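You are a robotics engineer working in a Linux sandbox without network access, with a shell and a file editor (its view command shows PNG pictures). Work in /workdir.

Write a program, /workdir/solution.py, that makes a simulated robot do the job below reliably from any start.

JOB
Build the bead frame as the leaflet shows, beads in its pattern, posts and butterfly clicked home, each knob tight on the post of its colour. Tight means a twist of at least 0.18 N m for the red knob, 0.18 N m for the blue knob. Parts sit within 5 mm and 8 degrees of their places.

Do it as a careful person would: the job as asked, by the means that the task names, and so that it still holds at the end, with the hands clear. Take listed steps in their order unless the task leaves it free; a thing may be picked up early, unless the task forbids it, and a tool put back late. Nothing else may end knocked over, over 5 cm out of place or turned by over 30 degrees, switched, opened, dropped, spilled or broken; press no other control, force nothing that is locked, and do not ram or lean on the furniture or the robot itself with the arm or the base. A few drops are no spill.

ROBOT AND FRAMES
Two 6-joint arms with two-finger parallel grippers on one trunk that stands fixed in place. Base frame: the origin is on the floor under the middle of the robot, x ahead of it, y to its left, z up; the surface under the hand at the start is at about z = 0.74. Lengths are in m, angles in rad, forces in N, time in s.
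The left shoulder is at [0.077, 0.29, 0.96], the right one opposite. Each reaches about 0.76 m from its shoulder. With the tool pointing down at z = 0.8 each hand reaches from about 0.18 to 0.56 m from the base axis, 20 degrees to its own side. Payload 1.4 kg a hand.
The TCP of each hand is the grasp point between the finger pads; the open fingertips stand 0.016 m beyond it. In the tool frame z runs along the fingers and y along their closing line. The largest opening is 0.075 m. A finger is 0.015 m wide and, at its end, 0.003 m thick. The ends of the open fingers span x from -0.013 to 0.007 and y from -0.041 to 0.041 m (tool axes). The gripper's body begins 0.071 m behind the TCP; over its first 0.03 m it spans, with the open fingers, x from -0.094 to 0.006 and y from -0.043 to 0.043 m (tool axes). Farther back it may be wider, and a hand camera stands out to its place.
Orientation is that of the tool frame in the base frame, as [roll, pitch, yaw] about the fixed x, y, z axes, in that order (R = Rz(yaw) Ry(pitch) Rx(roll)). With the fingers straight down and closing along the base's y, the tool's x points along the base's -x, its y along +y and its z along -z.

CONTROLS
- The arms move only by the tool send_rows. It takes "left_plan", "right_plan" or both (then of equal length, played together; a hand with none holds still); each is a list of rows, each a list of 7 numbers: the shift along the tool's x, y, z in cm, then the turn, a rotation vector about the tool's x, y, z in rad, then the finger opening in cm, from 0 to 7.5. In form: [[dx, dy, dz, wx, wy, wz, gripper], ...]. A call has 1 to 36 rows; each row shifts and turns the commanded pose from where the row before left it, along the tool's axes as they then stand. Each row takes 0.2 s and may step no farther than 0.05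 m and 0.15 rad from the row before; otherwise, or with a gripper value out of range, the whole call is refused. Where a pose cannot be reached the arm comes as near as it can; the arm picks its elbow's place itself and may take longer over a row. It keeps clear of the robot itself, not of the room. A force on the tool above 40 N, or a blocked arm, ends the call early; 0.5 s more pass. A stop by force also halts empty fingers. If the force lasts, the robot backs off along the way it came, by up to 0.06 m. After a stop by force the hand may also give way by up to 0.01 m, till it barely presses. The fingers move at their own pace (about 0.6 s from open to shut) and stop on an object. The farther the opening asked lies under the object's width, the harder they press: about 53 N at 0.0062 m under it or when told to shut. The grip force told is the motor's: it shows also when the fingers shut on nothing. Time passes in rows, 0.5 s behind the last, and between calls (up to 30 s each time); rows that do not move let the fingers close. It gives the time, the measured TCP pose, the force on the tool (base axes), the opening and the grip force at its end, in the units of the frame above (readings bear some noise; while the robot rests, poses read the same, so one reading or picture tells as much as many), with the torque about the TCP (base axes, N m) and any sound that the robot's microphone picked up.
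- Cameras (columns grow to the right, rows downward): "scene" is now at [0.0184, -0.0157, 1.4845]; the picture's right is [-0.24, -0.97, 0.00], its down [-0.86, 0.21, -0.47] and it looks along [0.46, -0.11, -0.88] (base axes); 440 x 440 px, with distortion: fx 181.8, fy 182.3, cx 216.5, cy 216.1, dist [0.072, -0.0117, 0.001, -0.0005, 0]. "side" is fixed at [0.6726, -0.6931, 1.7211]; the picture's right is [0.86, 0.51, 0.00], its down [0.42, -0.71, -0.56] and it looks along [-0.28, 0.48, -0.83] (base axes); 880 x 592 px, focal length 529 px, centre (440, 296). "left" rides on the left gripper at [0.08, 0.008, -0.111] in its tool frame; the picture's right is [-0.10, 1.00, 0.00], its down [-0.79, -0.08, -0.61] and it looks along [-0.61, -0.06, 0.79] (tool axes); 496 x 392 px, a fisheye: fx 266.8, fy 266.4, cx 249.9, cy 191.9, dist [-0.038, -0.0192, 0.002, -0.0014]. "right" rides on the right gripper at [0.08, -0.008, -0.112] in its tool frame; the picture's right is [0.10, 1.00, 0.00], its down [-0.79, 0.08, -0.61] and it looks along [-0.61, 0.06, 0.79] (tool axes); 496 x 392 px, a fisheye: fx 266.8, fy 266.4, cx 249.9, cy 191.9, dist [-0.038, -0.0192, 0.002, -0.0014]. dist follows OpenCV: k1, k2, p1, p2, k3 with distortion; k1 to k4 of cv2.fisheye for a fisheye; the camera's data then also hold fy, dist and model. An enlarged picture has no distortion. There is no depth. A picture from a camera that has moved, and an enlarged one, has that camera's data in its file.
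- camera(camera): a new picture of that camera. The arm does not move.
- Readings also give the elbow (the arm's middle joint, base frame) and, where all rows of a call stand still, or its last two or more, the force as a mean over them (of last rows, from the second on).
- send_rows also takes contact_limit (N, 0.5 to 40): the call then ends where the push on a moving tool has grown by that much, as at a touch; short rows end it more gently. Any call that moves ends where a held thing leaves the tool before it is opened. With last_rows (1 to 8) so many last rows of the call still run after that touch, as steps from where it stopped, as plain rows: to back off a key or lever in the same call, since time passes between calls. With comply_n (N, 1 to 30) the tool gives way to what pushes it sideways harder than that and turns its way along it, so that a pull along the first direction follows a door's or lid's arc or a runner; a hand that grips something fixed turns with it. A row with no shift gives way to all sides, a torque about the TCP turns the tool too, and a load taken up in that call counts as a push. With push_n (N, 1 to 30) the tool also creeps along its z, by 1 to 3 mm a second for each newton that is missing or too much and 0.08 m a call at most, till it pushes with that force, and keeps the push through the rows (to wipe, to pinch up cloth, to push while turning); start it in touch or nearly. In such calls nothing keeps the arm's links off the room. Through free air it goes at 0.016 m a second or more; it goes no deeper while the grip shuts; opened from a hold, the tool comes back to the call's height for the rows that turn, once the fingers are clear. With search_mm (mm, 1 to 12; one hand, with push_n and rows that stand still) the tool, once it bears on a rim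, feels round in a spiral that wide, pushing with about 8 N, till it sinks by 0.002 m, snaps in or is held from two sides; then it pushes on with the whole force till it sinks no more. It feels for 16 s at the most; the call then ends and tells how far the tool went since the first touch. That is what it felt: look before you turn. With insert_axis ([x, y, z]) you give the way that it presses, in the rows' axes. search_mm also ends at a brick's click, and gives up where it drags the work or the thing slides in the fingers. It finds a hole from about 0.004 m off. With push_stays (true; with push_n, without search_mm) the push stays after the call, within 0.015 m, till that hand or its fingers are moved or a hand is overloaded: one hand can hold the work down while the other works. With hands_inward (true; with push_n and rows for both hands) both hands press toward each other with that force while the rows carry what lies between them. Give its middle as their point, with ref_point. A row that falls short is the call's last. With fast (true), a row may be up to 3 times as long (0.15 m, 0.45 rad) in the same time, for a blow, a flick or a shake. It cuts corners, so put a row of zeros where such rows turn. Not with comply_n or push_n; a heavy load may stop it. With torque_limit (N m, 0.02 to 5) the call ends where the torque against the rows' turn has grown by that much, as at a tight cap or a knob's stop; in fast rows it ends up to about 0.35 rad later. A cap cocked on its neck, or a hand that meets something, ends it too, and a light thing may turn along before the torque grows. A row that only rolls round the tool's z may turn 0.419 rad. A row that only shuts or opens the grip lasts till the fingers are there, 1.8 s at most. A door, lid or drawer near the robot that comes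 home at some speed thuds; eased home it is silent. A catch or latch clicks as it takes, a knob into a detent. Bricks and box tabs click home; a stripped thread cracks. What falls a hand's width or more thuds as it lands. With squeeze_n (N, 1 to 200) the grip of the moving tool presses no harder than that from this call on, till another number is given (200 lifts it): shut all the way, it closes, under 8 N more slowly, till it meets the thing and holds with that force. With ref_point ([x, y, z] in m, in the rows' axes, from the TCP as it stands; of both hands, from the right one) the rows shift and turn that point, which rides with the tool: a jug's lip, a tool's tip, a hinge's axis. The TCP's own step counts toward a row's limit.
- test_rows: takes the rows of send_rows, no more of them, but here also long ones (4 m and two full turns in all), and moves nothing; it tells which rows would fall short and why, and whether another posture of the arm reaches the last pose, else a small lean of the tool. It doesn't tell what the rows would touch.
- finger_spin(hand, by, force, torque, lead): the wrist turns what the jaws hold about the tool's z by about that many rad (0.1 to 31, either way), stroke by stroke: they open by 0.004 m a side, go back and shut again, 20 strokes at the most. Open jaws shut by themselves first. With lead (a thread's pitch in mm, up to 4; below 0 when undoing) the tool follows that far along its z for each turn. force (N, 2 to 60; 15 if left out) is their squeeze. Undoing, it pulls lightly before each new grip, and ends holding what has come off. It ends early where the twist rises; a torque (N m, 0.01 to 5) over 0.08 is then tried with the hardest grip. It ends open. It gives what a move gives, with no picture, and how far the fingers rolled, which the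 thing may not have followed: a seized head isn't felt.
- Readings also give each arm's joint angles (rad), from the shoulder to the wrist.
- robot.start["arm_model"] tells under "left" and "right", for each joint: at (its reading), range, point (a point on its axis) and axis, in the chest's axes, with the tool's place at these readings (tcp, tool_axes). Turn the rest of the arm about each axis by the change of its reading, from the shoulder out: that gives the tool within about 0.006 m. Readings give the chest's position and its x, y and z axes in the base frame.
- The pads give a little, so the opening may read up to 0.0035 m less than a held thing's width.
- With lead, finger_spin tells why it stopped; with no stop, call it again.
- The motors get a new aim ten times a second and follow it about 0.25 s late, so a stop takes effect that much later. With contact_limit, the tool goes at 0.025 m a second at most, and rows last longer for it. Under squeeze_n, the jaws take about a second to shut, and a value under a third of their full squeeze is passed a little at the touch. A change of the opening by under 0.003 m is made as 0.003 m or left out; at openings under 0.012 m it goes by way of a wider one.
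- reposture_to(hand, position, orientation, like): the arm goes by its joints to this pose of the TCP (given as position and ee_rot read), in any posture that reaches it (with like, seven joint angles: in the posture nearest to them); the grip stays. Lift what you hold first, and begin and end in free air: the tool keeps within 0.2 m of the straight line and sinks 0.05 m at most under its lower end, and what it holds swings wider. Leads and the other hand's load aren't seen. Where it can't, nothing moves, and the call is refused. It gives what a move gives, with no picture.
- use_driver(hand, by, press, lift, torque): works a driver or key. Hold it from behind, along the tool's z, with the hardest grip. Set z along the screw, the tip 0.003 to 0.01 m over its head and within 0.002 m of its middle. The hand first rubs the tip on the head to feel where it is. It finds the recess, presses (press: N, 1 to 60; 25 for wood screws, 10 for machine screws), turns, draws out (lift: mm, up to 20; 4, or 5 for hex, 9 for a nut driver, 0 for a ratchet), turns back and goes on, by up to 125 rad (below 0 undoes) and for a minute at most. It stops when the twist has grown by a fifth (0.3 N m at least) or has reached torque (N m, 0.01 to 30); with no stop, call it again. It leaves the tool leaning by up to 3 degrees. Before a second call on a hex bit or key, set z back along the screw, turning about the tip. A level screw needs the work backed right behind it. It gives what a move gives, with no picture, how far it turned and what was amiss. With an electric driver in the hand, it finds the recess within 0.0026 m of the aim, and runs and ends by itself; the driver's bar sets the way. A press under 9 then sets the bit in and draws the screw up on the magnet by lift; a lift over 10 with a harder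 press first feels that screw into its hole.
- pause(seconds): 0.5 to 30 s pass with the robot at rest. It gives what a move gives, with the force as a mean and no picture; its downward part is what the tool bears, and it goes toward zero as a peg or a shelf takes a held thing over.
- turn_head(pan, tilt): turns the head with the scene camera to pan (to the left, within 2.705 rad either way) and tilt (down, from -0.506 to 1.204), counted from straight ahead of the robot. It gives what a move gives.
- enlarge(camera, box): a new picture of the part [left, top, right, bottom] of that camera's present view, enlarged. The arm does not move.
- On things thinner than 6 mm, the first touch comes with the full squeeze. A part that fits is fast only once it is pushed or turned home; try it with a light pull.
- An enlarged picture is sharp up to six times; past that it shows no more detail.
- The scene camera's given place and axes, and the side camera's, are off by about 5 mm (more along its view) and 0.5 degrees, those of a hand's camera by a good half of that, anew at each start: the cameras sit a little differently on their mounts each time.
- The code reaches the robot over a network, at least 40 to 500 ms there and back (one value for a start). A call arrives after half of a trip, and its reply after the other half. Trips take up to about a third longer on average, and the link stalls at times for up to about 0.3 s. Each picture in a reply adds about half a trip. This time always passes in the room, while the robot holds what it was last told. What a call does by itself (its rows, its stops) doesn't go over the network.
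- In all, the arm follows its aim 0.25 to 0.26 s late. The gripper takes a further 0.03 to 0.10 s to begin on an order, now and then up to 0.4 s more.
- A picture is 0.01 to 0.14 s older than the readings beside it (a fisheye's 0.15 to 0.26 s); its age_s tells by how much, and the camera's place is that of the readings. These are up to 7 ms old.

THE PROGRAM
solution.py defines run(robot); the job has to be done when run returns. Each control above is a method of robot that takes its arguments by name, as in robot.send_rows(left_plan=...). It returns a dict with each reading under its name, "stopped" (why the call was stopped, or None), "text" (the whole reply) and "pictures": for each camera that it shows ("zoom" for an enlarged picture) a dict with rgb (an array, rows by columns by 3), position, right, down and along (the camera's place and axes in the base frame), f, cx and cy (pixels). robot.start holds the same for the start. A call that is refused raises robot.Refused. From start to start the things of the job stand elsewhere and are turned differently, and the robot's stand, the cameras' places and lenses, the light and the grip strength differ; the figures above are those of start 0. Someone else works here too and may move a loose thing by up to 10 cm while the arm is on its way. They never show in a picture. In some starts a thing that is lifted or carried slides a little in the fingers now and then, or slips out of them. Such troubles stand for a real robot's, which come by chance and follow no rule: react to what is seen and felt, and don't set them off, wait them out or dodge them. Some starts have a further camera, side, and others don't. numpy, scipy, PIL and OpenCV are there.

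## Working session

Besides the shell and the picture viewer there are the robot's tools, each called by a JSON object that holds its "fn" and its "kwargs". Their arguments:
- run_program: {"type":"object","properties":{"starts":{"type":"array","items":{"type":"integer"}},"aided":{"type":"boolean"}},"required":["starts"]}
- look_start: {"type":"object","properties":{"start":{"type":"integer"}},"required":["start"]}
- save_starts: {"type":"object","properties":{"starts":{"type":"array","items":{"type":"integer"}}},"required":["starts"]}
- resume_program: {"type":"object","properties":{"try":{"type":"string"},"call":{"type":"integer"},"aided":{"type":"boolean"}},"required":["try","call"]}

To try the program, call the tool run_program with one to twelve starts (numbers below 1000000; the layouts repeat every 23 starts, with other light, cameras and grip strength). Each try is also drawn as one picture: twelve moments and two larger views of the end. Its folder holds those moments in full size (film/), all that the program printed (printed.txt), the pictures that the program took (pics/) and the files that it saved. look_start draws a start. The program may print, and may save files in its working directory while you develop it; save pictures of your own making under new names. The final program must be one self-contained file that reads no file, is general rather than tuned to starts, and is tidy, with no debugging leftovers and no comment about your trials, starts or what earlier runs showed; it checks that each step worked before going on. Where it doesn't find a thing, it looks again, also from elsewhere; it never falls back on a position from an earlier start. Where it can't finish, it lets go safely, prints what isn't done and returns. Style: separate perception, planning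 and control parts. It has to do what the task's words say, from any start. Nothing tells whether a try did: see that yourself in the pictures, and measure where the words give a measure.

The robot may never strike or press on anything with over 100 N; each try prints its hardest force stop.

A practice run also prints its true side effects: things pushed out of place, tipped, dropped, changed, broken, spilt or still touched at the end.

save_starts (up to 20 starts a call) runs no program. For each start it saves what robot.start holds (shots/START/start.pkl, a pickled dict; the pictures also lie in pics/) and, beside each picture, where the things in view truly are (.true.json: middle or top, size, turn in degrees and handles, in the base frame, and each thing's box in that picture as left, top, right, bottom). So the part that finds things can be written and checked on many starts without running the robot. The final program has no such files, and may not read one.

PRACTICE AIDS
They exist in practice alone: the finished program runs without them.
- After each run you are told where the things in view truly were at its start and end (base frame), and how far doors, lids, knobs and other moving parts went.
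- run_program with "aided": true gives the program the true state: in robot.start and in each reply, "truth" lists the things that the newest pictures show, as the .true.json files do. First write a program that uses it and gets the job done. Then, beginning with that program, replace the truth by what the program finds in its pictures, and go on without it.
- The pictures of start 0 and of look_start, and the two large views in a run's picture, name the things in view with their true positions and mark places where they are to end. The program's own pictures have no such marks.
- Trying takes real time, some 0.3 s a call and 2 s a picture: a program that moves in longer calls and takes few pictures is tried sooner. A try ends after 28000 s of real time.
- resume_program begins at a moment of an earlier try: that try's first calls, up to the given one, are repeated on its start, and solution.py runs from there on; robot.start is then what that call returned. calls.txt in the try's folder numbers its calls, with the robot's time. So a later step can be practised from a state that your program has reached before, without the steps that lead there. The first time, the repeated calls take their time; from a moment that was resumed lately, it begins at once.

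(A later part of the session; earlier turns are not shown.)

```bash
cd /workdir && cat src/e_survey.py
```

```text
# ======================================================================================
# Perception: finding the table, the leaflet and the parts in a view from above.
# ======================================================================================

CELL = 0.003
MAP_CORNER, MAP_SIZE = np.array([0.09, -1.02]), (280, 560)        # columns run along x, rows along y
LOOKING_DOWN = np.c_[-Y, -X, -Z]


def top_view(views, pixel=0.0012):
    """Joins views into one that looks straight down on the table."""
    eye = views[0].eye
    far = MAP_CORNER + np.array(MAP_SIZE) * CELL + (0.15, 0.1)
    size = tuple(int(n) for n in ((far - MAP_CORNER + (0, 0.1)) / pixel)[::-1])
    return stitch(views, LOOKING_DOWN, (eye[2] - TABLE) / pixel, ((far - eye[:2]) / pixel)[::-1], size)


def map_points(height):
    x, y = np.meshgrid(*(corner + CELL * np.arange(n) for corner, n in zip(MAP_CORNER, MAP_SIZE)))
    return np.stack([x, y, np.full(x.shape, height)], -1)


def level_map(view, image, height):
    """The image, laid out on the level plane at this height."""
    return sample(image, view.pixels(map_points(height)))


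def find_table(view):
    """The lowest and highest x and y of the table top: the stretch of even colour before the robot."""
    x, y = chroma(cv2.blur(level_map(view, view.rgb, TABLE), (3, 3)))
    points = map_points(TABLE)
    middle = (np.abs(points[..., 0] - 0.42) < 0.12) & (np.abs(points[..., 1] + 0.1) < 0.35)
    alike = np.hypot(x - np.median(x[middle]), y - np.median(y[middle])) < 0.022

    def longest(shares, corner):
        gain = np.r_[0, np.cumsum(shares - 0.35)]
        end = np.argmax(gain - np.minimum.accumulate(gain))
        return corner + CELL * np.argmin(gain[:end + 1]), corner + CELL * end

    across_table = longest(alike[:, middle.any(0)].mean(1), MAP_CORNER[1])
    rows = (points[:, 0, 1] > across_table[0]) & (points[:, 0, 1] < across_table[1])
    return np.array([longest(alike[rows].mean(0), MAP_CORNER[0]), across_table]).T


def rating(view, thing, others, fit):
    """From about 0 to 1: how well the thing at its pose explains the view."""
    colour, visible = colour_match(view, thing, others)
    return fit.support * min(1.0, colour / 0.8) * min(1.0, 0.5 + 1.5 * visible, fit.seen / 12) + 0.15 * (
        hole_match(view, thing, others) - bool(thing.shape.holes)) / 2


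def lying_doubt(pose, shape, place, yaw):
    return spread(pose, (place, place, 0.002), (0.01, 0.01, yaw), pivot=apply(pose, shape.centre))


def grounded(pose, guess, shape, eye):
    """A fitted pose, slid along the line of sight to the height of the guess, and with the guess's tilt."""
    centre, height = apply(pose, shape.centre), apply(guess, shape.centre)[2]
    axes = turn(Z * difference(pose, guess)[5])[:3, :3] @ guess[:3, :3]
    return frame(eye + (centre - eye) * (height - eye[2]) / (centre[2] - eye[2]), axes) @ frame(-shape.centre)


def guesses_on_table(view, kind, rests, known, table):
    """Poses on the table at which the kind's colour fills its footprint and ends around it."""
    shape, guesses = SHAPES[kind], []
    colour = shape.solids[0].colour
    covered = np.max([view.tint(other) for other in TINTS if other != colour], axis=0)
    evidence = np.maximum(view.tint(colour), 0.3 * covered)
    for body in bodies_of(known) + view.blinds:
        paint(view.size, view.silhouette(*body), 0.0 if body[1].colour in (colour, None) else 0.3, evidence)
    places = map_points(TABLE)[..., :2]
    on_table = ((places > table[0] - 0.01) & (places < table[1] + 0.01)).all(-1)
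    for rest in rests:
        corners = apply(rest, np.vstack([solid.corners for solid in shape.solids if solid.colour == colour]))
        low, high = corners[:, 2].min(), corners[:, 2].max()
        filled = np.min([level_map(view, evidence, TABLE + low + (high - low) * t) for t in (0.2, 0.5, 0.8)], axis=0)
        half = int(np.linalg.norm(corners[:, :2], axis=1).max() / CELL) + 5
        oblong = np.ptp(corners[:, 0]) > 1.5 * np.ptp(corners[:, 1])
        yaws = np.linspace(0, np.pi, min(2 * half, 60), endpoint=False) if oblong else np.zeros(1)
        merits = []
        for yaw in yaws:
            footprint = cv2.convexHull((apply(turn(Z * yaw), corners)[:, :2] / CELL + half).astype(np.float32))
            inside = paint(np.full(2, 2 * half + 1), footprint[:, 0], 1)
            rim = cv2.dilate(inside, np.ones((7, 7))) - cv2.dilate(inside, np.ones((3, 3)))
            merits.append(cv2.filter2D(filled, -1, inside / inside.sum() - rim / rim.sum(), borderType=cv2.BORDER_CONSTANT))
        merit = np.max(merits, axis=0) * on_table
        for _ in range(KIT[kind] + 2):
            row, column = np.unravel_index(np.argmax(merit), merit.shape)
            if merit[row, column] < 0.25:
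                break
            yaw = yaws[np.argmax([layer[row, column] for layer in merits])]
            if oblong:
                turns = (0, np.pi) if len(shape.twins) < 48 else (0,)
            elif rest[2, 2] ** 2 > 0.5:
                turns = np.arange(3 if shape.order < 24 else 1) * 120 * DEG / shape.order
            else:
                turns = np.arange(0, 180 if len(shape.twins) > shape.order else 360, 30) * DEG
            guesses += [flat(*places[row, column], yaw + extra) @ rest for extra in turns]
            cv2.circle(merit, (int(column), int(row)), max(8, half // 3), 0, -1)
    return guesses


def guesses_in_stands(view, kind, known):
    """Upright poses along the middle of the stands at which the kind's colour shows."""
    guesses = []
    for stand in (thing for thing in known if thing.kind == "stand"):
        poses = [stand.pose @ shift(x, 0, STAND_TOP - STAND_DEPTH[kind]) for x in np.arange(-0.09, 0.091, 0.005)]
        merits = np.array([colour_match(view, Thing(kind, pose))[0] for pose in poses])
        for _ in range(KIT[kind]):
            best = np.argmax(np.convolve(merits, (0.3, 1, 0.3), "same"))
            if merits[best] > 0.4:
                guesses.append(poses[best])
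            merits[max(0, best - 6):best + 7] = 0
    return guesses


def overlaps(thing, others):
    points = apply(thing.pose, thing.shape.skin)
    return any(solid.distance(apply(inverse(pose), points)).min() < -0.007 for pose, solid in bodies_of(others))


def find_kind(view, kind, count, known, table, fallen=False, least=0.5):
    """Up to count things of this kind in the view, other than the known ones; with fallen, in any rest."""
    shape, others, rated = SHAPES[kind], bodies_of(known), []
    rests = [rest for rest in shape.rests if fallen or lean(rest) == 0]
    guesses = [(pose, known) for pose in guesses_on_table(view, kind, rests, known, table)]
    if kind in STAND_DEPTH:
        guesses += [(pose, [thing for thing in known if thing.kind != "stand"]) for pose in guesses_in_stands(view, kind, known)]
    for pose, apart in guesses:
        fit = fit_outline(view, shape.solids, pose, lying_doubt(pose, shape, 0.005, 0.3), others, 4.0)
        thing = Thing(kind, fit.pose)
        if fit.support > 0.3 and not overlaps(thing, apart):
            thing.merit = rating(view, thing, others, fit) + 0.05 * (lean(pose) == 0)
            thing.pose = grounded(fit.pose, pose, shape, view.eye)
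            rated.append(thing)
    found = []
    for thing in sorted(rated, key=lambda thing: -thing.merit):
        if thing.merit > least and len(found) < count and not overlaps(thing, found) and all(
                np.linalg.norm(thing.centre - other.centre) > 0.012 for other in found):
            found.append(thing)
    return found


def still_there(view, thing, others):
    """Whether the view does not speak against a known thing; it is measured anew if it shows well."""
    shape, others = thing.shape, bodies_of(others)
    fit = fit_outline(view, shape.solids, thing.pose, lying_doubt(thing.pose, shape, 0.004, 0.1), others, 5.0)
    colour, visible = colour_match(view, thing, others)
    if rating(view, Thing(thing.kind, fit.pose), others, fit) > 0.55 and visible > 0.5:
        thing.pose = grounded(fit.pose, thing.pose, shape, view.eye)
        return True
    return visible < 0.15 or colour > 0.6 and (fit.support > 0.45 or fit.seen < 12)


def find_kit(view, known, table, fallen=False):
    """The known things, and as many of the kit's other parts as the view shows."""
    things = list(known)
    for least in (0.35, 0.5):
        for kind, count in KIT.items():
            things = [thing for thing in things if thing in known or thing.kind != kind or thing.merit > 0.8]
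            missing = count - sum(thing.kind == kind for thing in things)
            if missing:
                things += find_kind(view, kind, missing, things, table, fallen, least if kind == "stand" else 0.5)
    return things


# Marks that every leaflet has, in millimetres from its upper left corner: (left, top, right, bottom, darkness).
LEAFLET_MARKS = (
    [(13, 6, 90, 24, 0.55), (100, 6, 196, 24, 0.55), (263, 205, 344, 214, 0.35), (268, 243, 405, 263, 0.55),
     (272, 223, 291, 283, 0.75), (381, 223, 401, 283, 0.75), (146, 214, 155, 259, 0.8), (214, 224, 223, 269, 0.8),
     (163, 231, 206, 262, 0.55), (176, 212, 193, 224, 0.6), (47, 236, 69, 253, 0.6)]
    + [(x, y, x + 7, y + 14, 0.6) for x in (10, 111, 212, 313) for y in (31, 118)] + [(10, 205, 17, 219, 0.6)]
    + [(8, y - 1, 412, y + 1, 0.2) for y in (30, 116, 203, 290)]
    + [(x - 1, 30, x + 1, y, 0.2) for x, y in ((8.5, 290), (109, 290), (210, 203), (311, 203), (411.5, 290))]
    + [(259.5, 203, 261.5, 290, 0.2)])
LEAFLET_BARS = [((15, 71), (102, 86), 11), ((143, 222), (225, 233), 9), ((140, 261), (228, 273), 11),
                ((230, 143), (290, 152), 7)]
# Where the beads are drawn, by layer and rod: in the finished frame, and in the step that adds them.
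LEAFLET_BEADS = np.array([[[(168.5, 256.5), (184.5, 259.5), (200.5, 262.0)],
                           [(168.5, 248.0), (184.5, 250.5), (200.5, 253.0)],
                           [(168.5, 239.0), (184.5, 241.0), (200.5, 243.5)]],
                          [[(244.5, 69.0), (260.0, 72.0), (276.0, 74.0)],
                           [(346.0, 61.0), (361.5, 63.0), (377.0, 66.0)],
                           [(43.5, 146.0), (58.0, 147.0), (72.5, 149.0)]]])


def leaflet_template():
    ink = np.zeros((297, 420), np.float32)
    for left, top, right, bottom, darkness in LEAFLET_MARKS:
        ink[int(top):int(bottom), int(left):int(right)] = darkness
    for start, end, thickness in LEAFLET_BARS:
        cv2.line(ink, start, end, 0.7, thickness)
    return ink


def sheet_picture(view, image, pose, step, margin=0.0):
    """The image on the leaflet's plane, step metres to the pixel, with a margin at either side."""
    corner = (0, SHEET[0] / 2 + margin - step / 2, SHEET[1] - step / 2, 1)
    plane = (inverse(view.pose) @ pose @ SHEET_POSE)[:3] @ np.c_[(0, -step, 0, 0), (0, 0, -step, 0), corner]
    size = round((SHEET[0] + 2 * margin) / step), round(SHEET[1] / step)
    return cv2.warpPerspective(image, view.lens @ plane, size, flags=cv2.INTER_LINEAR | cv2.WARP_INVERSE_MAP)


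def ink_of(view, width):
    """How much darker each pixel is than the paper around it."""
    grey = view.rgb.mean(2)
    paper = cv2.morphologyEx(grey, cv2.MORPH_CLOSE, np.ones((width, width)))
    return 1 - (grey + 1) / (paper + 1)


def find_leaflet(view):
    """The leaflet's pose, and how well its print matches there."""
    ink = ink_of(view, int(0.04 * view.focal))
    blurred = cv2.GaussianBlur(ink, (0, 0), 0.002 * view.focal)
    template = cv2.resize(leaflet_template(), (70, 50), interpolation=cv2.INTER_AREA)
    best = (-1, None)
    for yaw, distance in itertools.product(np.arange(-32, 33, 4) * DEG, np.arange(0.45, 0.86, 0.008)):
        pose = turn(Z * yaw) @ flat(distance, 0, 0)
        strip = sheet_picture(view, blurred, pose, 0.006, 0.6)
        strip[:, ::2] += 0.03                                   # so that blank stretches match nothing
        match = cv2.matchTemplate(strip, template, cv2.TM_CCOEFF_NORMED)[0]
        if match.max() > best[0]:
            best = match.max(), pose @ shift(y=0.6 - 0.006 * np.argmax(match))
    return best[1], best[0]


def read_pattern(view, pose):
    """The kinds of the beads by layer and rod, or None if the print is unclear; also the refined pose."""
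    template = cv2.GaussianBlur(leaflet_template(), (0, 0), 1.5)
    ink = cv2.GaussianBlur(ink_of(view, int(0.04 * view.focal)), (0, 0), 0.0012 * view.focal)

    def placed(step):
        return nudged(pose, np.r_[step[:3], 0, 0, step[3] * 4])

    def mismatch(step):
        seen = sheet_picture(view, ink, placed(step), 0.001)
        return np.r_[(seen - template)[::2, ::2].ravel(), 100 * step[2]]

    pose = placed(least_squares(lambda x: mismatch(x - 1), np.ones(4), diff_step=5e-4, max_nfev=15, x_scale=0.01).x - 1)
    sheet = sheet_picture(view, view.rgb, pose, 0.001)
    votes = np.zeros(LEAFLET_BEADS.shape[:3] + (3,))
    for index in np.ndindex(*votes.shape[:3]):
        u, v = np.round(LEAFLET_BEADS[index]).astype(int)
        around = sheet[v - 25:v + 26, u - 25:u + 26].reshape(-1, 3)
        paper = around[around.sum(1) > np.percentile(around.sum(1), 80)].mean(0) + 1
        x, y = chroma(sheet[v - 2:v + 3, u - 3:u + 4] / paper * 150)
        for k, hue in enumerate(np.array([-3, 42, 135]) * DEG):
            votes[index][k] = np.mean((np.cos(np.arctan2(y, x) - hue) > np.cos((22, 22, 45)[k] * DEG)) * (np.hypot(x, y) > 0.06))
    votes = votes.sum(0)
    kinds = np.array(list(BEAD_COLOURS))[votes.argmax(-1)]
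    ranked = np.sort(votes, -1)
    clear = (ranked[..., 2] - ranked[..., 1]).min() > 0.4 and all((kinds == kind).sum() == 3 for kind in BEAD_COLOURS)
    return (kinds.tolist() if clear else None), pose
```

```bash
cd /workdir && cat src/f_planning.py
```

```text
# ======================================================================================
# Planning: clearances, paths, grasps, and where to put things.
# ======================================================================================

ROOMY, TIGHT = 0.013, 0.0015             # clearance in free moves, and the least next to a part
SPARE = 0.009                            # between an open finger and the part it is about to take
JOINT_LEVERS = np.array([0.45, 0.45, 0.35, 0.22, 0.16, 0.12])
FINGER_SKIN = np.vstack([skin(gripper_solids(0)[2:3], 0.006), skin(gripper_solids(0)[3:4], 0.010)])
HAND_SKIN = {hand: np.vstack([skin(PALM, 0.013), skin(camera_solids(hand), 0.008)]) for hand in SIDES}
TRUNK = {hand: trunk_bodies(hand) for hand in SIDES}


def slack(joints):
    """How far the nearest joint is from the end of its range."""
    return np.minimum(joints - JOINT_RANGE[:, 0], JOINT_RANGE[:, 1] - joints).min(-1)


def strain(joints):
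    """A cost for postures near the ends of the joints' ranges; infinite beyond them."""
    margin = slack(joints)
    return np.where(margin > 0.06, 3 * np.clip(1 - margin / 0.3, 0, 1) ** 2, np.inf)


def raised(poses, height):
    return shift(z=height) @ poses


class Room:
    """What one arm has to keep clear of, with its fingers so far open and perhaps a load (thing, pose in the tool)."""

    def __init__(self, hand, things, opening, load=None, margin=ROOMY):
        self.hand, self.margin, self.far = hand, margin, margin + 0.012
        finger = FINGER_SKIN + Y * opening / 2
        self.points = np.vstack([finger, finger * (1, -1, 1), HAND_SKIN[hand]]
                                + ([apply(load[1], load[0].shape.skin)] if load else []))
        self.bodies = bodies_of(things) + TRUNK[hand]
        boxes = np.array([apply(pose, solid.bounds) for pose, solid in self.bodies])
        self.low, self.high = boxes.min(1) - self.far, boxes.max(1) + self.far

    def clearance(self, joints):
        """The distance to the nearest obstacle for each posture."""
        tools, (_, elbow, end, wrist) = forward(self.hand, joints)
        links = np.stack([elbow + (end - elbow) * t for t in (0.3, 0.5, 0.7, 0.85, 1)] + [(end + wrist) / 2, wrist], 1)
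        least = np.full(len(joints), self.far)
        for points, radius in ((apply(tools, self.points), 0.0), (links, 0.045)):
            low, high = points.min(1) - radius, points.max(1) + radius
            least = np.minimum(least, low[:, 2] - TABLE)
            close = ((low[None] < self.high[:, None]) & (high[None] > self.low[:, None])).all(-1)
            for i in np.flatnonzero(close.any(1)):
                (pose, solid), rows = self.bodies[i], np.flatnonzero(close[i])
                some = points[rows]
                row, column = np.nonzero(((some > self.low[i] - radius) & (some < self.high[i] + radius)).all(-1))
                np.minimum.at(least, rows[row], solid.distance(apply(inverse(pose), some[row, column])) - radius)
        return least

    def clearance_at(self, tools):
        """The same for tool poses; negative where one is out of reach."""
        joints = solve_joints(self.hand, np.reshape(tools, (-1, 4, 4)))
        return np.where(slack(joints) > 0.05, self.clearance(joints), -1)

    def way_out(self, tool, least=0.03, ways=None):
        """The end of a straight move from a tight place into the open, or None."""
        back = -tool[:3, 2]
        steps = np.r_[0, 0.006, np.arange(0.012, 0.14, 0.012)]
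        for way in ways or (back, Z, unit(back + Z), unit(back + tool[:3, 0]), tool[:3, 0]):
            tools = np.array([frame(way * step) @ tool for step in steps])
            clear = self.clearance_at(tools[:7])
            if not (clear[-1] > ROOMY and least <= steps[6]) and clear[1:].min() > 0:
                clear = np.r_[clear, self.clearance_at(tools[7:])]
            passable = np.cumprod(clear >= min(clear[0] - 0.0005, 0.003)) > 0
            free = np.flatnonzero(passable & (clear > ROOMY) & (steps[:len(clear)] >= least))
            if len(free):
                return tools[free[0]]
        return None

    def path(self, start, goal):
        """Postures that lead from start to goal through the open, or None."""
        ends = self.clearance(np.array([start, goal])) - 0.001

        def free(joints):
            allowed = np.full(len(joints), self.margin)
            for end, clear in zip((start, goal), ends):
                allowed = np.minimum(allowed, clear + 0.15 * np.linalg.norm((joints - end) * JOINT_LEVERS, axis=1))
            return self.clearance(joints) >= allowed

        def passable(a, b):
            joints = np.linspace(a, b, int(np.linalg.norm((a - b) * JOINT_LEVERS) / 0.010) + 2)
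            return free(joints[2::5]).all() and free(joints).all() if len(joints) > 2 else True

        if passable(start, goal):
            return np.array([start, goal])
        random = np.random.default_rng(0)
        nodes, verdicts = np.array([start, goal]), {(0, 1): False}
        for scatter in (0.15, 0.25, 0.35, 0.5, 0.7):
            more = start + (goal - start) * np.clip(random.uniform(-0.2, 1.2, (90, 1)), 0, 1)
            more = more + random.normal(size=more.shape) * scatter * (0.7, 1, 1, 1, 0.5, 1)
            more = more[slack(more) > 0.1]
            nodes = np.vstack([nodes, more[self.clearance(more) > self.margin + 0.005]]) if len(more) else nodes
            lengths = np.linalg.norm((nodes[:, None] - nodes) * JOINT_LEVERS, axis=2) + 0.02
            for _ in range(70):
                for (i, j), good in verdicts.items():
                    lengths[i, j] = lengths[j, i] = lengths[i, j] * good
                before = dijkstra(lengths, indices=0, return_predecessors=True)[1]
                if before[1] < 0:
                    break
                route = [1]
                while route[0] != 0:
                    route.insert(0, before[route[0]])
                for edge in (tuple(sorted(pair)) for pair in zip(route, route[1:])):
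                    if edge not in verdicts:
                        verdicts[edge] = passable(nodes[edge[0]], nodes[edge[1]])
                    if not verdicts[edge]:
                        break
                else:
                    return nodes[route]
        return None


@functools.lru_cache
def grasps_of(kind):
    """All ways to hold a part: the tool's poses in its frame, the widths between the pads, and costs."""
    poses, widths, costs = [], [], []
    angles = np.arange(0, 360, 5) * DEG
    for (point, axis, width, cost), sign in itertools.product(SHAPES[kind].pinches, (1, -1)):
        down = -Z if abs(axis[2]) < 0.5 else X
        axes = np.c_[np.cross(sign * axis, down), sign * axis, down] @ spins(1, angles)
        for short, extra in ((0, 0), (0.005, 0.4), (0.009, 1.5), (0.0125, 3)):
            poses += [frame(point - short * a[:, 2], a) for a in axes]
            widths += [width] * len(axes)
            costs += [cost + extra] * len(axes)
    poses, costs = np.array(poses), np.array(costs)
    if SHAPES[kind].centre[2] > 0.05:                           # the camera should see past a tall part to its foot
        eyes = unit(apply(poses, CAMERA_PLACE[None])[:, 0])
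        costs += 4 * np.clip(1 - np.hypot(eyes[:, 0], eyes[:, 1]) / 0.3, 0, 1)
    return poses, np.array(widths), costs


def slant_cost(tools):
    slant = np.arccos(np.clip(-tools[..., 2, 2], -1, 1))
    return np.where(slant < 70 * DEG, slant ** 2, np.inf)


class Goal:
    """Where a part is to go: its equal end poses, how far above them it comes in, and how far it may slide down."""

    def __init__(self, poses, rise, slide=0.0, upright_tool=False, costs=None):
        self.poses, self.rise, self.slide, self.upright_tool = np.array(poses), rise, slide, upright_tool
        self.costs = np.zeros(len(poses)) if costs is None else np.array(costs)


class Transfer:
    """A plan to take a thing with one hand and bring it to one of a goal's poses."""

    def __init__(self, cost, hand, thing, grasp, width, end):
        self.cost, self.hand, self.thing, self.grasp, self.width, self.end = cost, hand, thing, grasp, width, end


def opening_for(width, spare=SPARE):
    return min(WIDEST, width + 2 * spare)


def lift_height(thing):
    """How far a thing must rise to come free of the table, or of the stand it is in."""
    in_stand = thing.kind in STAND_DEPTH and lean(thing.pose) < 0.5
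    return STAND_DEPTH[thing.kind] + 0.016 if in_stand else 0.024


def tightness(clearance):
    return 3 * max(0, 1 - clearance / 0.008) ** 2 if clearance > TIGHT else np.inf


class Planner:
    """Chooses hand and grasp for one thing among the others."""

    def __init__(self, thing, others):
        self.thing, self.others = thing, others
        self.grasps, self.widths, self.costs = grasps_of(thing.kind)
        self.taking, self.placing = {}, {}

    def taking_cost(self, hand, index):
        """The cost of the tightness around a grasp where the thing is now."""
        if (hand, index) not in self.taking:
            tool, width = self.thing.pose @ self.grasps[index], self.widths[index]
            room = Room(hand, self.others + [self.thing], opening_for(width))
            cost = tightness(room.clearance_at(tool)[0] + (0.002 if width > 0.058 else 0))
            if cost < np.inf:
                lifted = between(tool, raised(tool, lift_height(self.thing)), 2)
                if Room(hand, self.others, width).clearance_at(lifted).min() < TIGHT or room.way_out(tool) is None:
                    cost = np.inf
            self.taking[hand, index] = cost
        return self.taking[hand, index]

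    def descent(self, hand, grasp, width, end, goal):
        """The cost of bringing the thing down to an end pose, and how far above it the hand has to let go."""
        tool = end @ grasp
        key = (hand, width, goal.rise) + tuple(np.round(tool[:3].ravel(), 4) + 0.0)
        if key not in self.placing:
            heights = np.linspace(goal.rise + 0.008, 0, int(goal.rise / 0.008) + 2)
            room = Room(hand, self.others, opening_for(width, 0.005))
            clear = room.clearance_at(np.array([raised(tool, h) for h in heights]))
            limits = np.where(heights <= goal.slide, 0.005, TIGHT) if goal.slide else TIGHT
            count = int(np.cumprod(clear > limits).sum())
            cost, above = np.inf, heights[max(count - 1, 0)]
            if count and above <= goal.slide:
                placed = Thing(self.thing.kind, end)
                if Room(hand, self.others + [placed], opening_for(width, 0.005)).way_out(raised(tool, above), 0.01) is not None:
                    cost = tightness(clear[:count].min()) + 25 * above
            self.placing[key] = cost, above
        return self.placing[key]

    def end_costs(self, hand, grasps, goal):
        """The costs of posture for each grasp (rows) at each of the goal's poses (columns)."""
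        tools = goal.poses[None] @ grasps[:, None]
        costs = slant_cost(tools) + goal.costs
        if goal.upright_tool:
            costs[-tools[..., 2, 2] < np.cos(3 * DEG)] = np.inf
        some = np.isfinite(costs)
        costs[some] += np.maximum(*(strain(solve_joints(hand, raised(tools[some], h))) for h in (goal.slide, goal.rise + 0.012)))
        return costs

    def transfer(self, goal, hands=SIDES, effort=250):
        """The best direct way to bring the thing to the goal, or None."""
        options = []
        tools = self.thing.pose @ self.grasps
        for hand in hands:
            costs = self.costs + slant_cost(tools)
            usable = np.flatnonzero(np.isfinite(costs) & (tools[:, 2, 3] + 0.016 * tools[:, 2, 2] > TABLE + TIGHT))
            costs[usable] += np.maximum(*(strain(solve_joints(hand, raised(tools[usable], h))) for h in (0, lift_height(self.thing))))
            usable = usable[np.isfinite(costs[usable])]
            totals = costs[usable, None] + self.end_costs(hand, self.grasps[usable], goal)
            options += [(totals[i, j], hand, usable[i], j) for i, j in zip(*np.nonzero(np.isfinite(totals)))]
        best, spent = None, len(self.taking) + len(self.placing)
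        for cost, hand, index, j in sorted(options):
            work = len(self.taking) + len(self.placing) - spent
            if best and (cost + 25 * max(0, goal.slide - 0.04) > best.cost - 0.1 or work > effort / 3) or work > effort:
                break
            cost += self.taking_cost(hand, index)
            if cost < (best.cost if best else np.inf):
                cost += self.descent(hand, self.grasps[index], self.widths[index], goal.poses[j], goal)[0]
                if cost < (best.cost if best else np.inf):
                    best = Transfer(cost, hand, self.thing, self.grasps[index], self.widths[index], goal.poses[j])
        return best

    def best_end(self, hand, grasp, width, goal):
        """The goal's pose that suits a thing already held by this grasp, or None."""
        costs = self.end_costs(hand, grasp[None], goal)[0]
        totals = [(costs[j] + self.descent(hand, grasp, width, goal.poses[j], goal)[0], j)
                  for j in np.argsort(costs)[:16] if costs[j] < np.inf]
        return goal.poses[min(totals)[1]] if totals and min(totals)[0] < np.inf else None


HOVER = 0.008                            # a part waits this far above the place where it first touches
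RAIL_SEAT = BASE_TOP - TENON + POST_TOP
ROD_TOP = BASE_TOP - ROD_DEPTH + ROD_LENGTH
KNOB_REACH = 0.355                       # from the shoulder, for a hand that points straight down on a knob


class Step:
    """One part to build in: its seat on the base, and how far it goes down from its first touch."""

    def __init__(self, kind, x, z, depth, slide=0.0):
        self.kind, self.seat, self.depth, self.slide = kind, shift(x, 0, z), depth, slide

    def goal(self, base):
        return Goal(base @ self.seat @ SHAPES[self.kind].twins, self.depth + HOVER, self.slide, "knob" in self.kind)


def building_steps(pattern):
    """The leaflet's steps in their order."""
    steps = [Step("rod", x, BASE_TOP - ROD_DEPTH, ROD_DEPTH) for x in ROD_PLACES]
    for layer, kinds in enumerate(pattern):
        z = BASE_TOP + layer * BEAD_HEIGHT
        steps += [Step(kind, x, z, ROD_TOP - z, ROD_TOP - z - 0.025) for kind, x in zip(kinds, ROD_PLACES)]
    steps += [Step(colour + " post", x, BASE_TOP - TENON, TENON) for colour, x in POST_PLACES.items()]
    steps += [Step("rail", 0, RAIL_SEAT, STUD_TOP - POST_TOP)]
    steps += [Step(colour + " knob", x, RAIL_SEAT + RAIL_HEIGHT, STUD_TOP - POST_TOP - RAIL_HEIGHT)
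              for colour, x in POST_PLACES.items()]
    return steps + [Step("butterfly", 0, RAIL_SEAT + RAIL_HEIGHT - PEG, PEG)]


def reaches(points):
    """The level distances of points from the left and the right shoulder."""
    return np.stack([np.linalg.norm(np.asarray(points)[..., :2] - shoulder(hand)[:2], axis=-1) for hand in SIDES], -1)


class Floor:
    """A map of how far each cell of the table is from each thing, and from the table's edge."""

    def __init__(self, things, table):
        self.things, self.table = things, table
        self.distances = [self.distance_map(thing) for thing in things]

    @staticmethod
    def cells(points):
        return (points[..., :2] - MAP_CORNER) / CELL

    def distance_map(self, thing):
        free = np.ones(MAP_SIZE[::-1], np.float32)
        for pose, solid in thing.bodies():
            hull = cv2.convexHull(self.cells(apply(pose, solid.corners)).astype(np.float32))
            paint(MAP_SIZE, hull[:, 0], 0, free)
        return cv2.distanceTransform(free.astype(np.uint8), cv2.DIST_L2, 5) * CELL

    def room(self, shape, poses):
        """For each pose of the shape: its distance from each thing, and from the table's edge."""
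        level = shape.skin[np.unique(np.round(apply(poses[0], shape.skin)[:, :2] / 0.012), axis=0, return_index=True)[1]]
        points = apply(poses, level)[..., :2]
        column, row = np.moveaxis(np.clip(np.round(self.cells(points)).astype(int), 0, np.array(MAP_SIZE) - 1), -1, 0)
        edge = np.minimum(points - self.table[0], self.table[1] - points).min((1, 2))
        return np.array([distance[row, column].min(1) for distance in self.distances]).T, edge


def building_sites(base, things, table):
    """Poses for the base from which the arms can do every step, the best first, each with the things in its way."""
    others = [thing for thing in things if thing is not base]
    poses = np.array([flat(x, y, yaw * DEG) for yaw in (90, 75, 105, 60, 120) for x in np.arange(0.28, 0.401, 0.01)
                      for y in np.arange(-0.34, 0.341, 0.015)])
    poses = poses @ turn(Z * np.pi * (base.pose[1, 0] < 0))
    floor = Floor(others, table)
    room, edge = floor.room(base.shape, poses)
    fixed = np.array([thing.kind in ("stand", "leaflet") or thing.kind in STAND_DEPTH for thing in others])
    in_way = (room < np.where(fixed, 0.015, 0.020)) | (floor.room(SHAPES["rail"], poses)[0] < 0.06) & ~fixed
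    posts = reaches(apply(poses, np.outer(list(POST_PLACES.values()), X)))
    rods = reaches(apply(poses, np.outer(ROD_PLACES, X))).max(1)
    costs = in_way.sum(1) + 2 * np.abs(poses[:, 0, 0]) + 30 * np.clip(posts.min(2).max(1) - 0.325, 0, 1)
    costs += 40 * np.clip(0.035 - edge, 0, 1) + 40 * np.clip(0.05 - room[:, fixed].min(1), 0, 1)
    for thing in others:
        taking = reaches(thing.centre)
        placing = posts.max(1) if "post" in thing.kind else rods
        if thing.kind not in ("stand", "leaflet") and "knob" not in thing.kind:
            effort = 5 * np.clip(taking - 0.55, 0, 1) + 5 * np.clip(placing - 0.42, 0, 1)
            costs += np.minimum(np.where((taking < 0.68) & (placing < 0.60), effort, np.inf).min(1), 1.5 + 3 * (thing.kind in STAND_DEPTH))
    costs[(edge < 0.012) | (in_way & fixed).any(1) | (posts.min(2).max(1) > KNOB_REACH) | (posts.min((1, 2)) < 0.22)] = np.inf
    return [(poses[i], [thing for thing, hit in zip(others, in_way[i]) if hit]) for i in np.argsort(costs) if costs[i] < np.inf]


def stopover(thing, others, table, goal, keep_clear=()):
    """A transfer to a free place on the table from which the thing can go on to the goal, or at least nearer to that."""
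    shape, planner = thing.shape, Planner(thing, others)
    floor = Floor(others + list(keep_clear), table)
    places = np.array([(x, y) for x in np.arange(0.22, 0.62, 0.02) for y in np.arange(-0.8, 0.6, 0.02)])
    tall = np.array([apply(other.pose, other.shape.corners)[:, 2].max() > TABLE + 0.06 or other in keep_clear
                     for other in floor.things])
    target = reaches(goal.poses[0, :3, 3])
    onward = (np.abs(reaches(places) - 0.34) * 8 + 10 * np.clip(target - (KNOB_REACH if goal.upright_tool else 0.47), 0, 1) * (
        10 if goal.upright_tool else 1)).min(1)
    giving = (8 * np.clip(reaches(places) - 0.42, 0, 1) + 100 * (reaches(places) > 0.66) + 20 * np.clip(
        reaches(thing.centre) - max(0.6, reaches(thing.centre).min()), 0, 1)).min(1)
    fallback = None
    for rest in sorted((rest for rest in shape.rests if lean(rest) < lean(thing.pose) + 0.5 or len(shape.rests) == 1), key=lean):
        round_ = lean(rest) < 0.1 and shape.order > 4
        yaws = np.arange(0, 360 / shape.order if lean(rest) < 0.1 else 360, 30) * DEG
        options = []
        for yaw in yaws[:1] if round_ else yaws:
            poses = np.array([shift(*place) for place in places]) @ flat(0, 0, yaw) @ rest
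            room, edge = floor.room(shape, poses)
            costs = onward + giving + np.linalg.norm(places - thing.centre[:2], axis=1)
            costs += 60 * np.clip(np.where(tall, 0.075, 0.04) - room, 0, 1).max(1) + 50 * np.clip(0.06 - edge, 0, 1)
            costs[(room < np.where(tall, 0.03, 0.02)).any(1) | (edge < 0.015)] = np.inf
            for _ in range(8):
                options.append((costs.min(), poses[np.argmin(costs)]))
                costs[np.linalg.norm(places - places[np.argmin(costs)], axis=1) < 0.05] = np.inf
        for cost, pose in sorted(options, key=lambda option: option[0])[:16]:
            plan = cost < 50 and planner.transfer(Goal(pose @ shape.twins, 0.02), effort=80)
            if plan and Planner(Thing(thing.kind, pose), others + list(keep_clear)).transfer(goal, effort=80):
                return plan
            fallback = fallback or plan
    return fallback or None


def lookouts(room, mount, points, things, count, farthest=0.45):
    """Varied postures in the open from which the hand's camera sees most of the points."""
    random, target = np.random.default_rng(0), points.mean(0)
    joints = random.uniform((-1.2, -0.2, 0.8, 0.2, 1.2, -1.5), (1.2, 1.3, 2.2, 1.4, 1.95, 1.5), (6000, 6))
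    tools = forward(room.hand, joints)[0]
    cameras = tools @ mount
    rays = target - cameras[:, :3, 3]
    distances = np.linalg.norm(rays, axis=1)
    good = ((unit(rays) * cameras[:, :3, 2]).sum(1) > np.cos(32 * DEG)) & (unit(rays)[:, 2] < -0.5) & (distances > 0.16)
    good &= (tools[:, 2, 2] < -0.6) & (tools[:, 0, 3] > 0.2)
    good = np.flatnonzero(good & (distances < max(farthest, np.min(distances[good], initial=9) + 0.1)))[:250]
    good = good[room.clearance(joints[good]) > room.margin + 0.005] if len(good) else good
    hand, shares = gripper_solids(WIDEST), []
    for i in good:
        seen = unit(apply(inverse(cameras[i]), points))[:, 2] > np.cos(42 * DEG)
        shares.append((seen & ~hidden(cameras[i, :3, 3], points, [(tools[i], s) for s in hand] + bodies_of(things))).mean())
    chosen, shares = [], np.array(shares)
    while len(chosen) < count and shares.max(initial=0) > 0.3:
        apart = np.min([np.linalg.norm((joints[good] - other) * (1, 1, 1, 1, 1, 0.5), axis=1) for other in chosen], 0) if chosen else 0
        best = np.argmax((2 * np.minimum(shares, 0.8) - 2 * distances[good] + np.minimum(apart, 1.0)) - 9 * (shares <= 0.3))
        chosen.append(joints[good[best]])
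        shares[best] = 0
    return chosen


def showing_pose(room, mount, tool, load, things, across_base):
    """A pose near the tool's from which the camera sees the load against a background of another colour."""
    options = []
    for offset in (0, 0.04, -0.04, 0.065, -0.065):
        pose = frame(offset * across_base) @ tool
        if room.clearance_at(between(tool, pose, 6)).min() > 0.008:
            view = View(np.zeros((400, 400, 3)), 200, (200, 200), pose @ mount, [(pose, s) for s in gripper_solids(load.width)])
            points = outline(view, Thing(load.thing.kind, pose @ load.pose).bodies(), bodies_of(things) + view.blinds)[0]
            low = points[:, 2] < (pose @ load.pose)[2, 3] + 0.02
            options.append(((len(points) + 5 * low.sum()) * (1 - 2 * abs(offset)), offset))
    return frame(max(options, default=(0, 0))[1] * across_base) @ tool
```

```bash
cd /workdir && cat src/g_control.py src/h_workshop.py
```

```text
# ======================================================================================
# Control: the arms and the cameras.
# ======================================================================================

class Trouble(Exception):
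    """A step went wrong in a way that a new look may mend."""


def read_pose(reply, hand):
    return frame(reply[hand + "_position"], Rotation.from_euler("xyz", reply[hand + "_ee_rot"]).as_matrix())


class Arm:
    """One arm. Its methods take true poses; the commands are given in terms of the readings."""

    def __init__(self, robot, hand):
        self.robot, self.hand, self.load = robot, hand, None
        self.note(robot.start)
        self.model = ArmModel(hand, inverse(self.reading) @ given_pose(robot.start["pictures"][hand]))
        self.command, self.trim = self.reading, np.zeros(6)
        self.opening = WIDEST

    def note(self, reply):
        self.reading, self.width = read_pose(reply, self.hand), reply[self.hand + "_width"]
        if self.load:
            self.load.thing.pose = self.pose @ self.load.pose

    @property
    def joints(self):
        return self.model.true_joints(solve_joints(self.hand, self.reading))

    @property
    def pose(self):
        return forward(self.hand, self.joints)[0]

    @property
    def parked(self):
        return np.abs(self.joints - PARKED).max() < 0.15

    def as_read(self, joints):
        return forward(self.hand, self.model.read_joints(joints))[0]

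    def rows_to(self, commands):
        rows = []
        for command in commands:
            step = inverse(self.command) @ command
            rows.append([float(v) for v in (*step[:3, 3] * 100, *rotation_vector(step[:3, :3]), self.opening * 100)])
            self.command = command
        return rows

    def finish(self, reply, astray=False):
        """Takes in a reply; where the robot went its own way, later rows start from where it is."""
        self.note(reply)
        if astray or reply["stopped"]:
            self.command, self.trim = self.reading, np.zeros(6)
        if self.load and self.opening == 0 and self.width < self.load.width - 0.008:
            raise Trouble(f"the {self.load.thing.kind} has slipped out of the {self.hand} hand")
        return reply

    def send(self, commands, **options):
        for first in range(0, len(commands), 36):
            reply = self.robot.send_rows(**{self.hand + "_plan": self.rows_to(commands[first:first + 36])}, **options)
            self.finish(reply, astray="push_n" in options or gap(read_pose(reply, self.hand), self.command)[0] > 0.025)
            if reply["stopped"]:
                break
        return reply

    def commands_along(self, route):
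        """A command for each row of a move through postures, slowing down at each of them."""
        commands = []
        for a, b in zip(route, route[1:]):
            fine = np.linspace(0, 1, 40)
            tools = forward(self.hand, a + (b - a) * fine[:, None])[0]
            turns = np.linalg.norm(rotation_vector(np.swapaxes(tools[:-1, :3, :3], 1, 2) @ tools[1:, :3, :3]), axis=1)
            rows = np.maximum(np.linalg.norm(np.diff(tools[:, :3, 3], axis=0), axis=1) / 0.04, turns / 0.125)
            rows = np.r_[0, np.cumsum(np.maximum(rows, np.abs(b - a).max() / 39 / 0.2))] + 1e-9 * fine
            count = int(rows[-1] + 2.2)
            speeds = np.minimum(1, np.minimum(np.arange(count), np.arange(count)[::-1]) * 0.5 + 0.4)
            shares = np.interp(np.cumsum(speeds) / speeds.sum() * rows[-1], rows, fine)
            commands += list(self.as_read(a + (b - a) * shares[:, None]))
        return commands

    def follow(self, route):
        self.command, self.trim = self.reading, np.zeros(6)
        reply = self.send(self.commands_along(route))
        if reply["stopped"] or gap(self.pose, forward(self.hand, route[-1])[0])[0] > 0.025:
            raise Trouble(f"the {self.hand} arm was held up on its way ({reply['stopped']})")

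    def glide(self, *poses, step=0.014, **options):
        """Moves in straight lines through the poses."""
        commands, last = [], self.command
        for pose in poses:
            joints = solve_joints(self.hand, pose)
            if slack(joints) < 0:
                raise Trouble(f"a pose is out of the {self.hand} arm's reach")
            command = nudged(self.as_read(joints), self.trim)
            distance, angle = gap(command, last)
            commands += list(between(last, command, int(max(distance / step, angle / 0.08)) + 1))
            last = command
        return self.send(commands, **options)

    def settle(self, pose, tolerance=0.0006):
        """Makes up for friction and load until the readings show the pose."""
        for _ in range(3):
            miss = difference(pose, self.pose)
            if np.linalg.norm(miss[:3]) < tolerance and np.linalg.norm(miss[3:]) < 12 * tolerance:
                return
            self.trim = np.clip(self.trim + 0.8 * miss, -np.repeat((0.012, 0.05), 3), np.repeat((0.012, 0.05), 3))
            self.glide(pose)

    def fingers(self, opening):
        self.opening = opening
        return self.send([self.command])

    def press(self, force, search=None, rows=5):
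        """Pushes straight down with this force, feeling round for a hole if search (mm) is given."""
        options = {"search_mm": search} if search else {}
        axis = [float(v) for v in -self.pose[2, :3]]
        return self.send([self.command] * rows, push_n=force, insert_axis=axis, **options)


class Load:
    """A thing in a hand: its pose in the tool frame, and its width between the pads."""

    def __init__(self, thing, pose, width):
        self.thing, self.pose, self.width = thing, pose, width


class Cameras:
    def __init__(self, robot, arms):
        self.robot, self.arms = robot, arms
        self.lenses = {name: robot.start["pictures"][name] for name in GREY_PATCH}
        self.gains = {name: white_balance(name, picture) for name, picture in self.lenses.items()}
        self.calibration = Calibration({hand: arm.model for hand, arm in arms.items()})
        self.head = given_pose(self.lenses["scene"])

    def turn_head(self, pan, tilt):
        self.robot.turn_head(pan=pan, tilt=tilt)
        self.head = given_pose(self.robot.camera(camera="scene")["pictures"]["scene"])

    def pose(self, name):
        reading = self.head if name == "scene" else solve_joints(name, self.arms[name].reading)
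        return self.calibration.camera_pose(name, reading)

    def look(self, name, points, pad=0.0):
        """An enlarged view of the points, with pad metres to spare around them."""
        lens, local = self.lenses[name], apply(inverse(self.pose(name)), points)
        size = np.array(lens["rgb"].shape[1::-1])
        pixels = np.clip(lens_pixels(lens, local), 0, size)
        half = np.ptp(pixels, axis=0).max() / 2 + pad * lens["f"] / np.linalg.norm(local, axis=1).mean()
        half = int(np.clip(half, size.max() / 12 + 1, size.min() / 2))
        middle = np.clip((pixels.min(0) + pixels.max(0)) / 2, half, size - half).astype(int)
        for _ in range(3):
            picture = self.robot.enlarge(camera=name, box=[int(v) for v in (*middle - half, *middle + half)])["pictures"]["zoom"]
            reading, blinds = given_pose(picture), []
            if name == "scene":
                break
            arm = self.arms[name]
            before, arm.reading = arm.reading, reading @ inverse(arm.model.given_mount)
            reading = solve_joints(name, arm.reading)
            blinds = [(arm.pose, solid) for solid in gripper_solids(arm.width)]
            if gap(before, arm.reading)[0] < 0.0005:
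                break
        view = View(picture["rgb"] * self.gains[name], picture["f"], (picture["cx"] - 0.5, picture["cy"] - 0.5),
                    self.calibration.camera_pose(name, reading), blinds)
        view.reading = reading
        return view
# ======================================================================================
# The workshop: the looks and moves that every step is made of.
# ======================================================================================

def box_corners(low, high):
    return np.array(list(itertools.product(*zip(low, high))), float)


def corners_of(thing):
    return apply(thing.pose, np.vstack([solid.bounds for solid in thing.shape.solids]))


def nearest_twin(thing, pose):
    """The turn that leaves the thing looking the same and brings it nearest to the pose."""
    twins = thing.shape.twins
    if thing.shape.order > 4:
        twins = twins[::thing.shape.order]
        rest = inverse(thing.pose)[None] @ pose
        twins = np.array([twin @ turn(Z * heading(inverse(twin) @ rest[0])) for twin in twins])
    return min(twins, key=lambda twin: gap(thing.pose @ twin, pose)[1])


class Workshop:
    """Knows what is where on the table, and handles single things."""

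    def __init__(self, robot):
        self.robot = robot
        self.arms = {hand: Arm(robot, hand) for hand in SIDES}
        self.cameras = Cameras(robot, self.arms)
        self.things, self.table, self.base, self.pattern = [], None, None, None
        self.margin = 0.035

    def others(self, *things):
        return [thing for thing in self.things if thing not in things]

    def loose(self, kind):
        return [thing for thing in self.things if thing.kind == kind and thing.seat is None]

    def room(self, arm):
        if arm.load:
            return Room(arm.hand, self.others(arm.load.thing), arm.width, (arm.load.thing, arm.load.pose), self.margin)
        return Room(arm.hand, self.things, max(arm.width, arm.opening), None, self.margin)

    # ---- moving ----

    def travel(self, arm, joints):
        for other in self.arms.values():
            if other is not arm:
                self.park(other)
        route = self.room(arm).path(arm.joints, joints)
        if route is None:
            raise Trouble(f"there is no clear way for the {arm.hand} arm")
        arm.follow(route)

    def park(self, arm):
        if not arm.parked:
            route = self.room(arm).path(arm.joints, PARKED)
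            if route is None:
                raise Trouble(f"there is no clear way to park the {arm.hand} arm")
            arm.follow(route)

    def back_away(self, arm, least=0.01):
        way = self.room(arm).way_out(arm.pose, least)
        if way is not None:
            arm.glide(way)

    # ---- looking ----

    def view_from_above(self):
        for arm in self.arms.values():
            self.park(arm)
        tiles = [box_corners((x, y, TABLE), (x + 0.42, y + 0.42, TABLE)) for x in (0.1, 0.5) for y in (-1.0, -0.6, -0.2, 0.2)]
        return top_view([self.cameras.look("scene", tile, 0.01) for tile in tiles])

    def read_leaflet(self):
        tiles = [box_corners((0.6, y, TABLE), (0.8, y + 0.6, TABLE + 0.3)) for y in (-0.75, -0.2)]
        axes = LOOKING_DOWN @ turn(X * 50 * DEG)[:3, :3]
        pose, _ = find_leaflet(stitch([self.cameras.look("scene", tile) for tile in tiles], axes, 600, (450, 220), (850, 420)))
        halves = [apply(pose @ SHEET_POSE, box_corners((0, y, 0), (0, y + SHEET[0] / 2, SHEET[1]))) for y in (-SHEET[0] / 2, 0)]
        views = [self.cameras.look("scene", half, 0.02) for half in halves]
        return read_pattern(stitch(views, axes, 1000, (750, 350), (1400, 700)), pose)

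    def first_look(self):
        for arm in self.arms.values():
            arm.follow(np.array([arm.joints, np.r_[arm.joints[0], PARKED[1:]], PARKED]))
        self.cameras.turn_head(-0.15, 1.0)
        self.pattern, pose = self.read_leaflet()
        top = self.view_from_above()
        self.table = find_table(top)
        self.things = find_kit(top, [Thing("leaflet", flat(*pose[:2, 3], heading(pose)))], self.table)
        self.base = self.loose("base")[0]

    def look_again(self):
        """Drops the loose things that have left their places, and finds them anew."""
        top = self.view_from_above()
        kept = [thing for thing in self.things if thing.seat is not None or thing.kind in ("leaflet", "base")
                or still_there(top, thing, self.others(thing))]
        self.things = find_kit(top, kept, self.table, fallen=True)

    def calibrate(self, count):
        """Shows the base to all cameras, to learn how the arms and the cameras truly stand."""
        base, calibration = self.base, self.cameras.calibration
        calibration.new_place(base.pose)
        others = bodies_of(self.others(base))
        for arm in self.arms.values():
            self.park(arm)
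        view = self.cameras.look("scene", corners_of(base), 0.02)
        fit = fit_outline(view, base.shape.solids, base.pose, spread(base.pose, [0.01] * 3, [0.03] * 3), others)
        calibration.add("scene", view, fit)
        for arm in self.arms.values():
            todo = lookouts(self.room(arm), arm.model.mount, apply(base.pose, base.shape.skin[::25]), self.others(base), count)
            while todo:
                self.travel(arm, todo.pop(int(np.argmin([np.abs(joints - arm.joints).max() for joints in todo]))))
                view = self.cameras.look(arm.hand, corners_of(base), 0.04)
                doubt = spread(base.pose, [0.012] * 3, [0.05] * 3, pivot=view.eye)
                start = rough_match(view, base.shape.solids, base.pose, doubt, others)
                fit = fit_outline(view, base.shape.solids, base.pose, doubt, others, 16.0, start)
                if fit.support > 0.5:
                    calibration.add(arm.hand, view, fit)
                    base.pose = calibration.solve()

    def examine(self, name, thing, *doubts):
        """Fits a thing to a new view of the place where it should be, within the first of the doubts that will do."""
        view = self.cameras.look(name, corners_of(thing), 0.014)
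        turns = np.array([0, 1, -1]) * 15 * DEG if "knob" in thing.kind else (0,)
        best = None
        for doubt in doubts:
            fit = locate(view, thing.shape.solids, thing.pose, doubt, bodies_of(self.others(thing)), turns)
            best = fit if best is None or fit.support > best.support + 0.1 else best
            if best.support > 0.75:
                break
        return best.pose if best.support > 0.5 and best.seen > 15 else None

    def find_again(self, arm, thing):
        """Measures a resting thing with the hand's camera; false if it is not seen about where it was."""
        tilt = 0.05 if thing.kind in STAND_DEPTH else 0.01
        pose = self.examine(arm.hand, thing, spread(thing.pose, (0.003, 0.003, 0.002), (0.006, 0.006, 0.06), pivot=thing.centre),
                            spread(thing.pose, (0.007, 0.007, 0.003), (tilt, tilt, 0.2), pivot=thing.centre))
        if pose is not None:
            thing.pose = pose @ nearest_twin(Thing(thing.kind, pose), thing.pose)
        return pose is not None

    def viewpoints(self, arm, thing, count=2):
        """Pauses where the arm is, and then at further places from which its camera sees the thing."""
        yield
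        points = apply(thing.pose, thing.shape.skin[::len(thing.shape.skin) // 40 + 1])
        for joints in lookouts(self.room(arm), arm.model.mount, points, self.others(thing), count, 0.3):
            self.travel(arm, joints)
            yield

    def check_load(self, arm):
        """Measures how the load sits between the fingers."""
        load, tool = arm.load, arm.pose
        pose = self.examine(arm.hand, load.thing, *(
            spread(load.thing.pose, (slide, 0.001, 0.7 * slide), (0.008, 8 * slide, 0.008), tool[:3, :3], tool[:3, 3])
            for slide in (0.002, 0.006, 0.015)))
        if pose is not None:
            load.thing.pose = pose @ nearest_twin(Thing(load.thing.kind, pose), load.thing.pose)
            load.pose = inverse(arm.pose) @ load.thing.pose
        return pose is not None

    def set_base(self, pose):
        self.base.pose = pose
        for thing in self.things:
            if thing.seat is not None:
                thing.pose = pose @ thing.seat

    def check_frame(self, arm, doubt=1.0):
        """Measures the base, with the posts and the rail if they are on it, in the hand's camera."""
        firm = [thing for thing in self.things if thing.seat is not None and thing.kind.endswith(("post", "rail"))]
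        solids = self.base.shape.solids + [Solid(apply(thing.seat, solid.corners), solid.colour)
                                           for thing in firm for solid in thing.shape.solids]
        view = self.cameras.look(arm.hand, np.vstack([corners_of(thing) for thing in firm + [self.base]]), 0.01)
        doubt = doubt * spread(self.base.pose, (0.004, 0.004, 0.003), (0.008, 0.008, 0.015))
        fit = locate(view, solids, self.base.pose, doubt, bodies_of(self.others(self.base, *firm)))
        found = fit.support > 0.55 and fit.seen > 25
        if found:
            self.set_base(fit.pose)
        return found

    # ---- handling ----

    def take(self, plan):
        arm, thing = self.arms[plan.hand], plan.thing
        arm.fingers(opening_for(plan.width))
        standoff = self.room(arm).way_out(thing.pose @ plan.grasp)
        approach = inverse(thing.pose @ plan.grasp) @ standoff
        self.travel(arm, solve_joints(arm.hand, standoff))
        before = thing.centre
        if not self.find_again(arm, thing) or np.linalg.norm(thing.centre - before) > 0.012:
            raise Trouble(f"the {thing.kind} is not where it was seen")
        tool = thing.pose @ plan.grasp
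        arm.glide(tool @ approach)
        arm.settle(tool @ approach, 0.0015)
        arm.glide(tool)
        arm.settle(tool, 0.001)
        arm.fingers(0)
        if abs(arm.width + 0.0015 - plan.width) > 0.005:
            raise Trouble(f"the {arm.hand} hand has missed the {thing.kind}")
        arm.load = Load(thing, inverse(tool) @ thing.pose, plan.width)
        arm.glide(raised(tool, lift_height(thing)), step=0.01)
        return arm

    def let_go(self, arm):
        """Opens the fingers a little and backs away."""
        load, arm.load = arm.load, None
        arm.fingers(opening_for(load.width, 0.005))
        self.back_away(arm, 0.03)
        return load.thing

    def put_down(self, arm, pose):
        thing = arm.load.thing
        self.travel(arm, solve_joints(arm.hand, raised(pose, 0.028) @ inverse(arm.load.pose)))
        self.check_load(arm)
        tool = pose @ inverse(arm.load.pose)
        arm.glide(raised(tool, 0.010))
        arm.settle(raised(tool, 0.010), 0.0015)
        arm.glide(raised(tool, -0.002), step=0.005)
        thing = self.let_go(arm)
        thing.pose = pose
        self.find_again(arm, thing)
```

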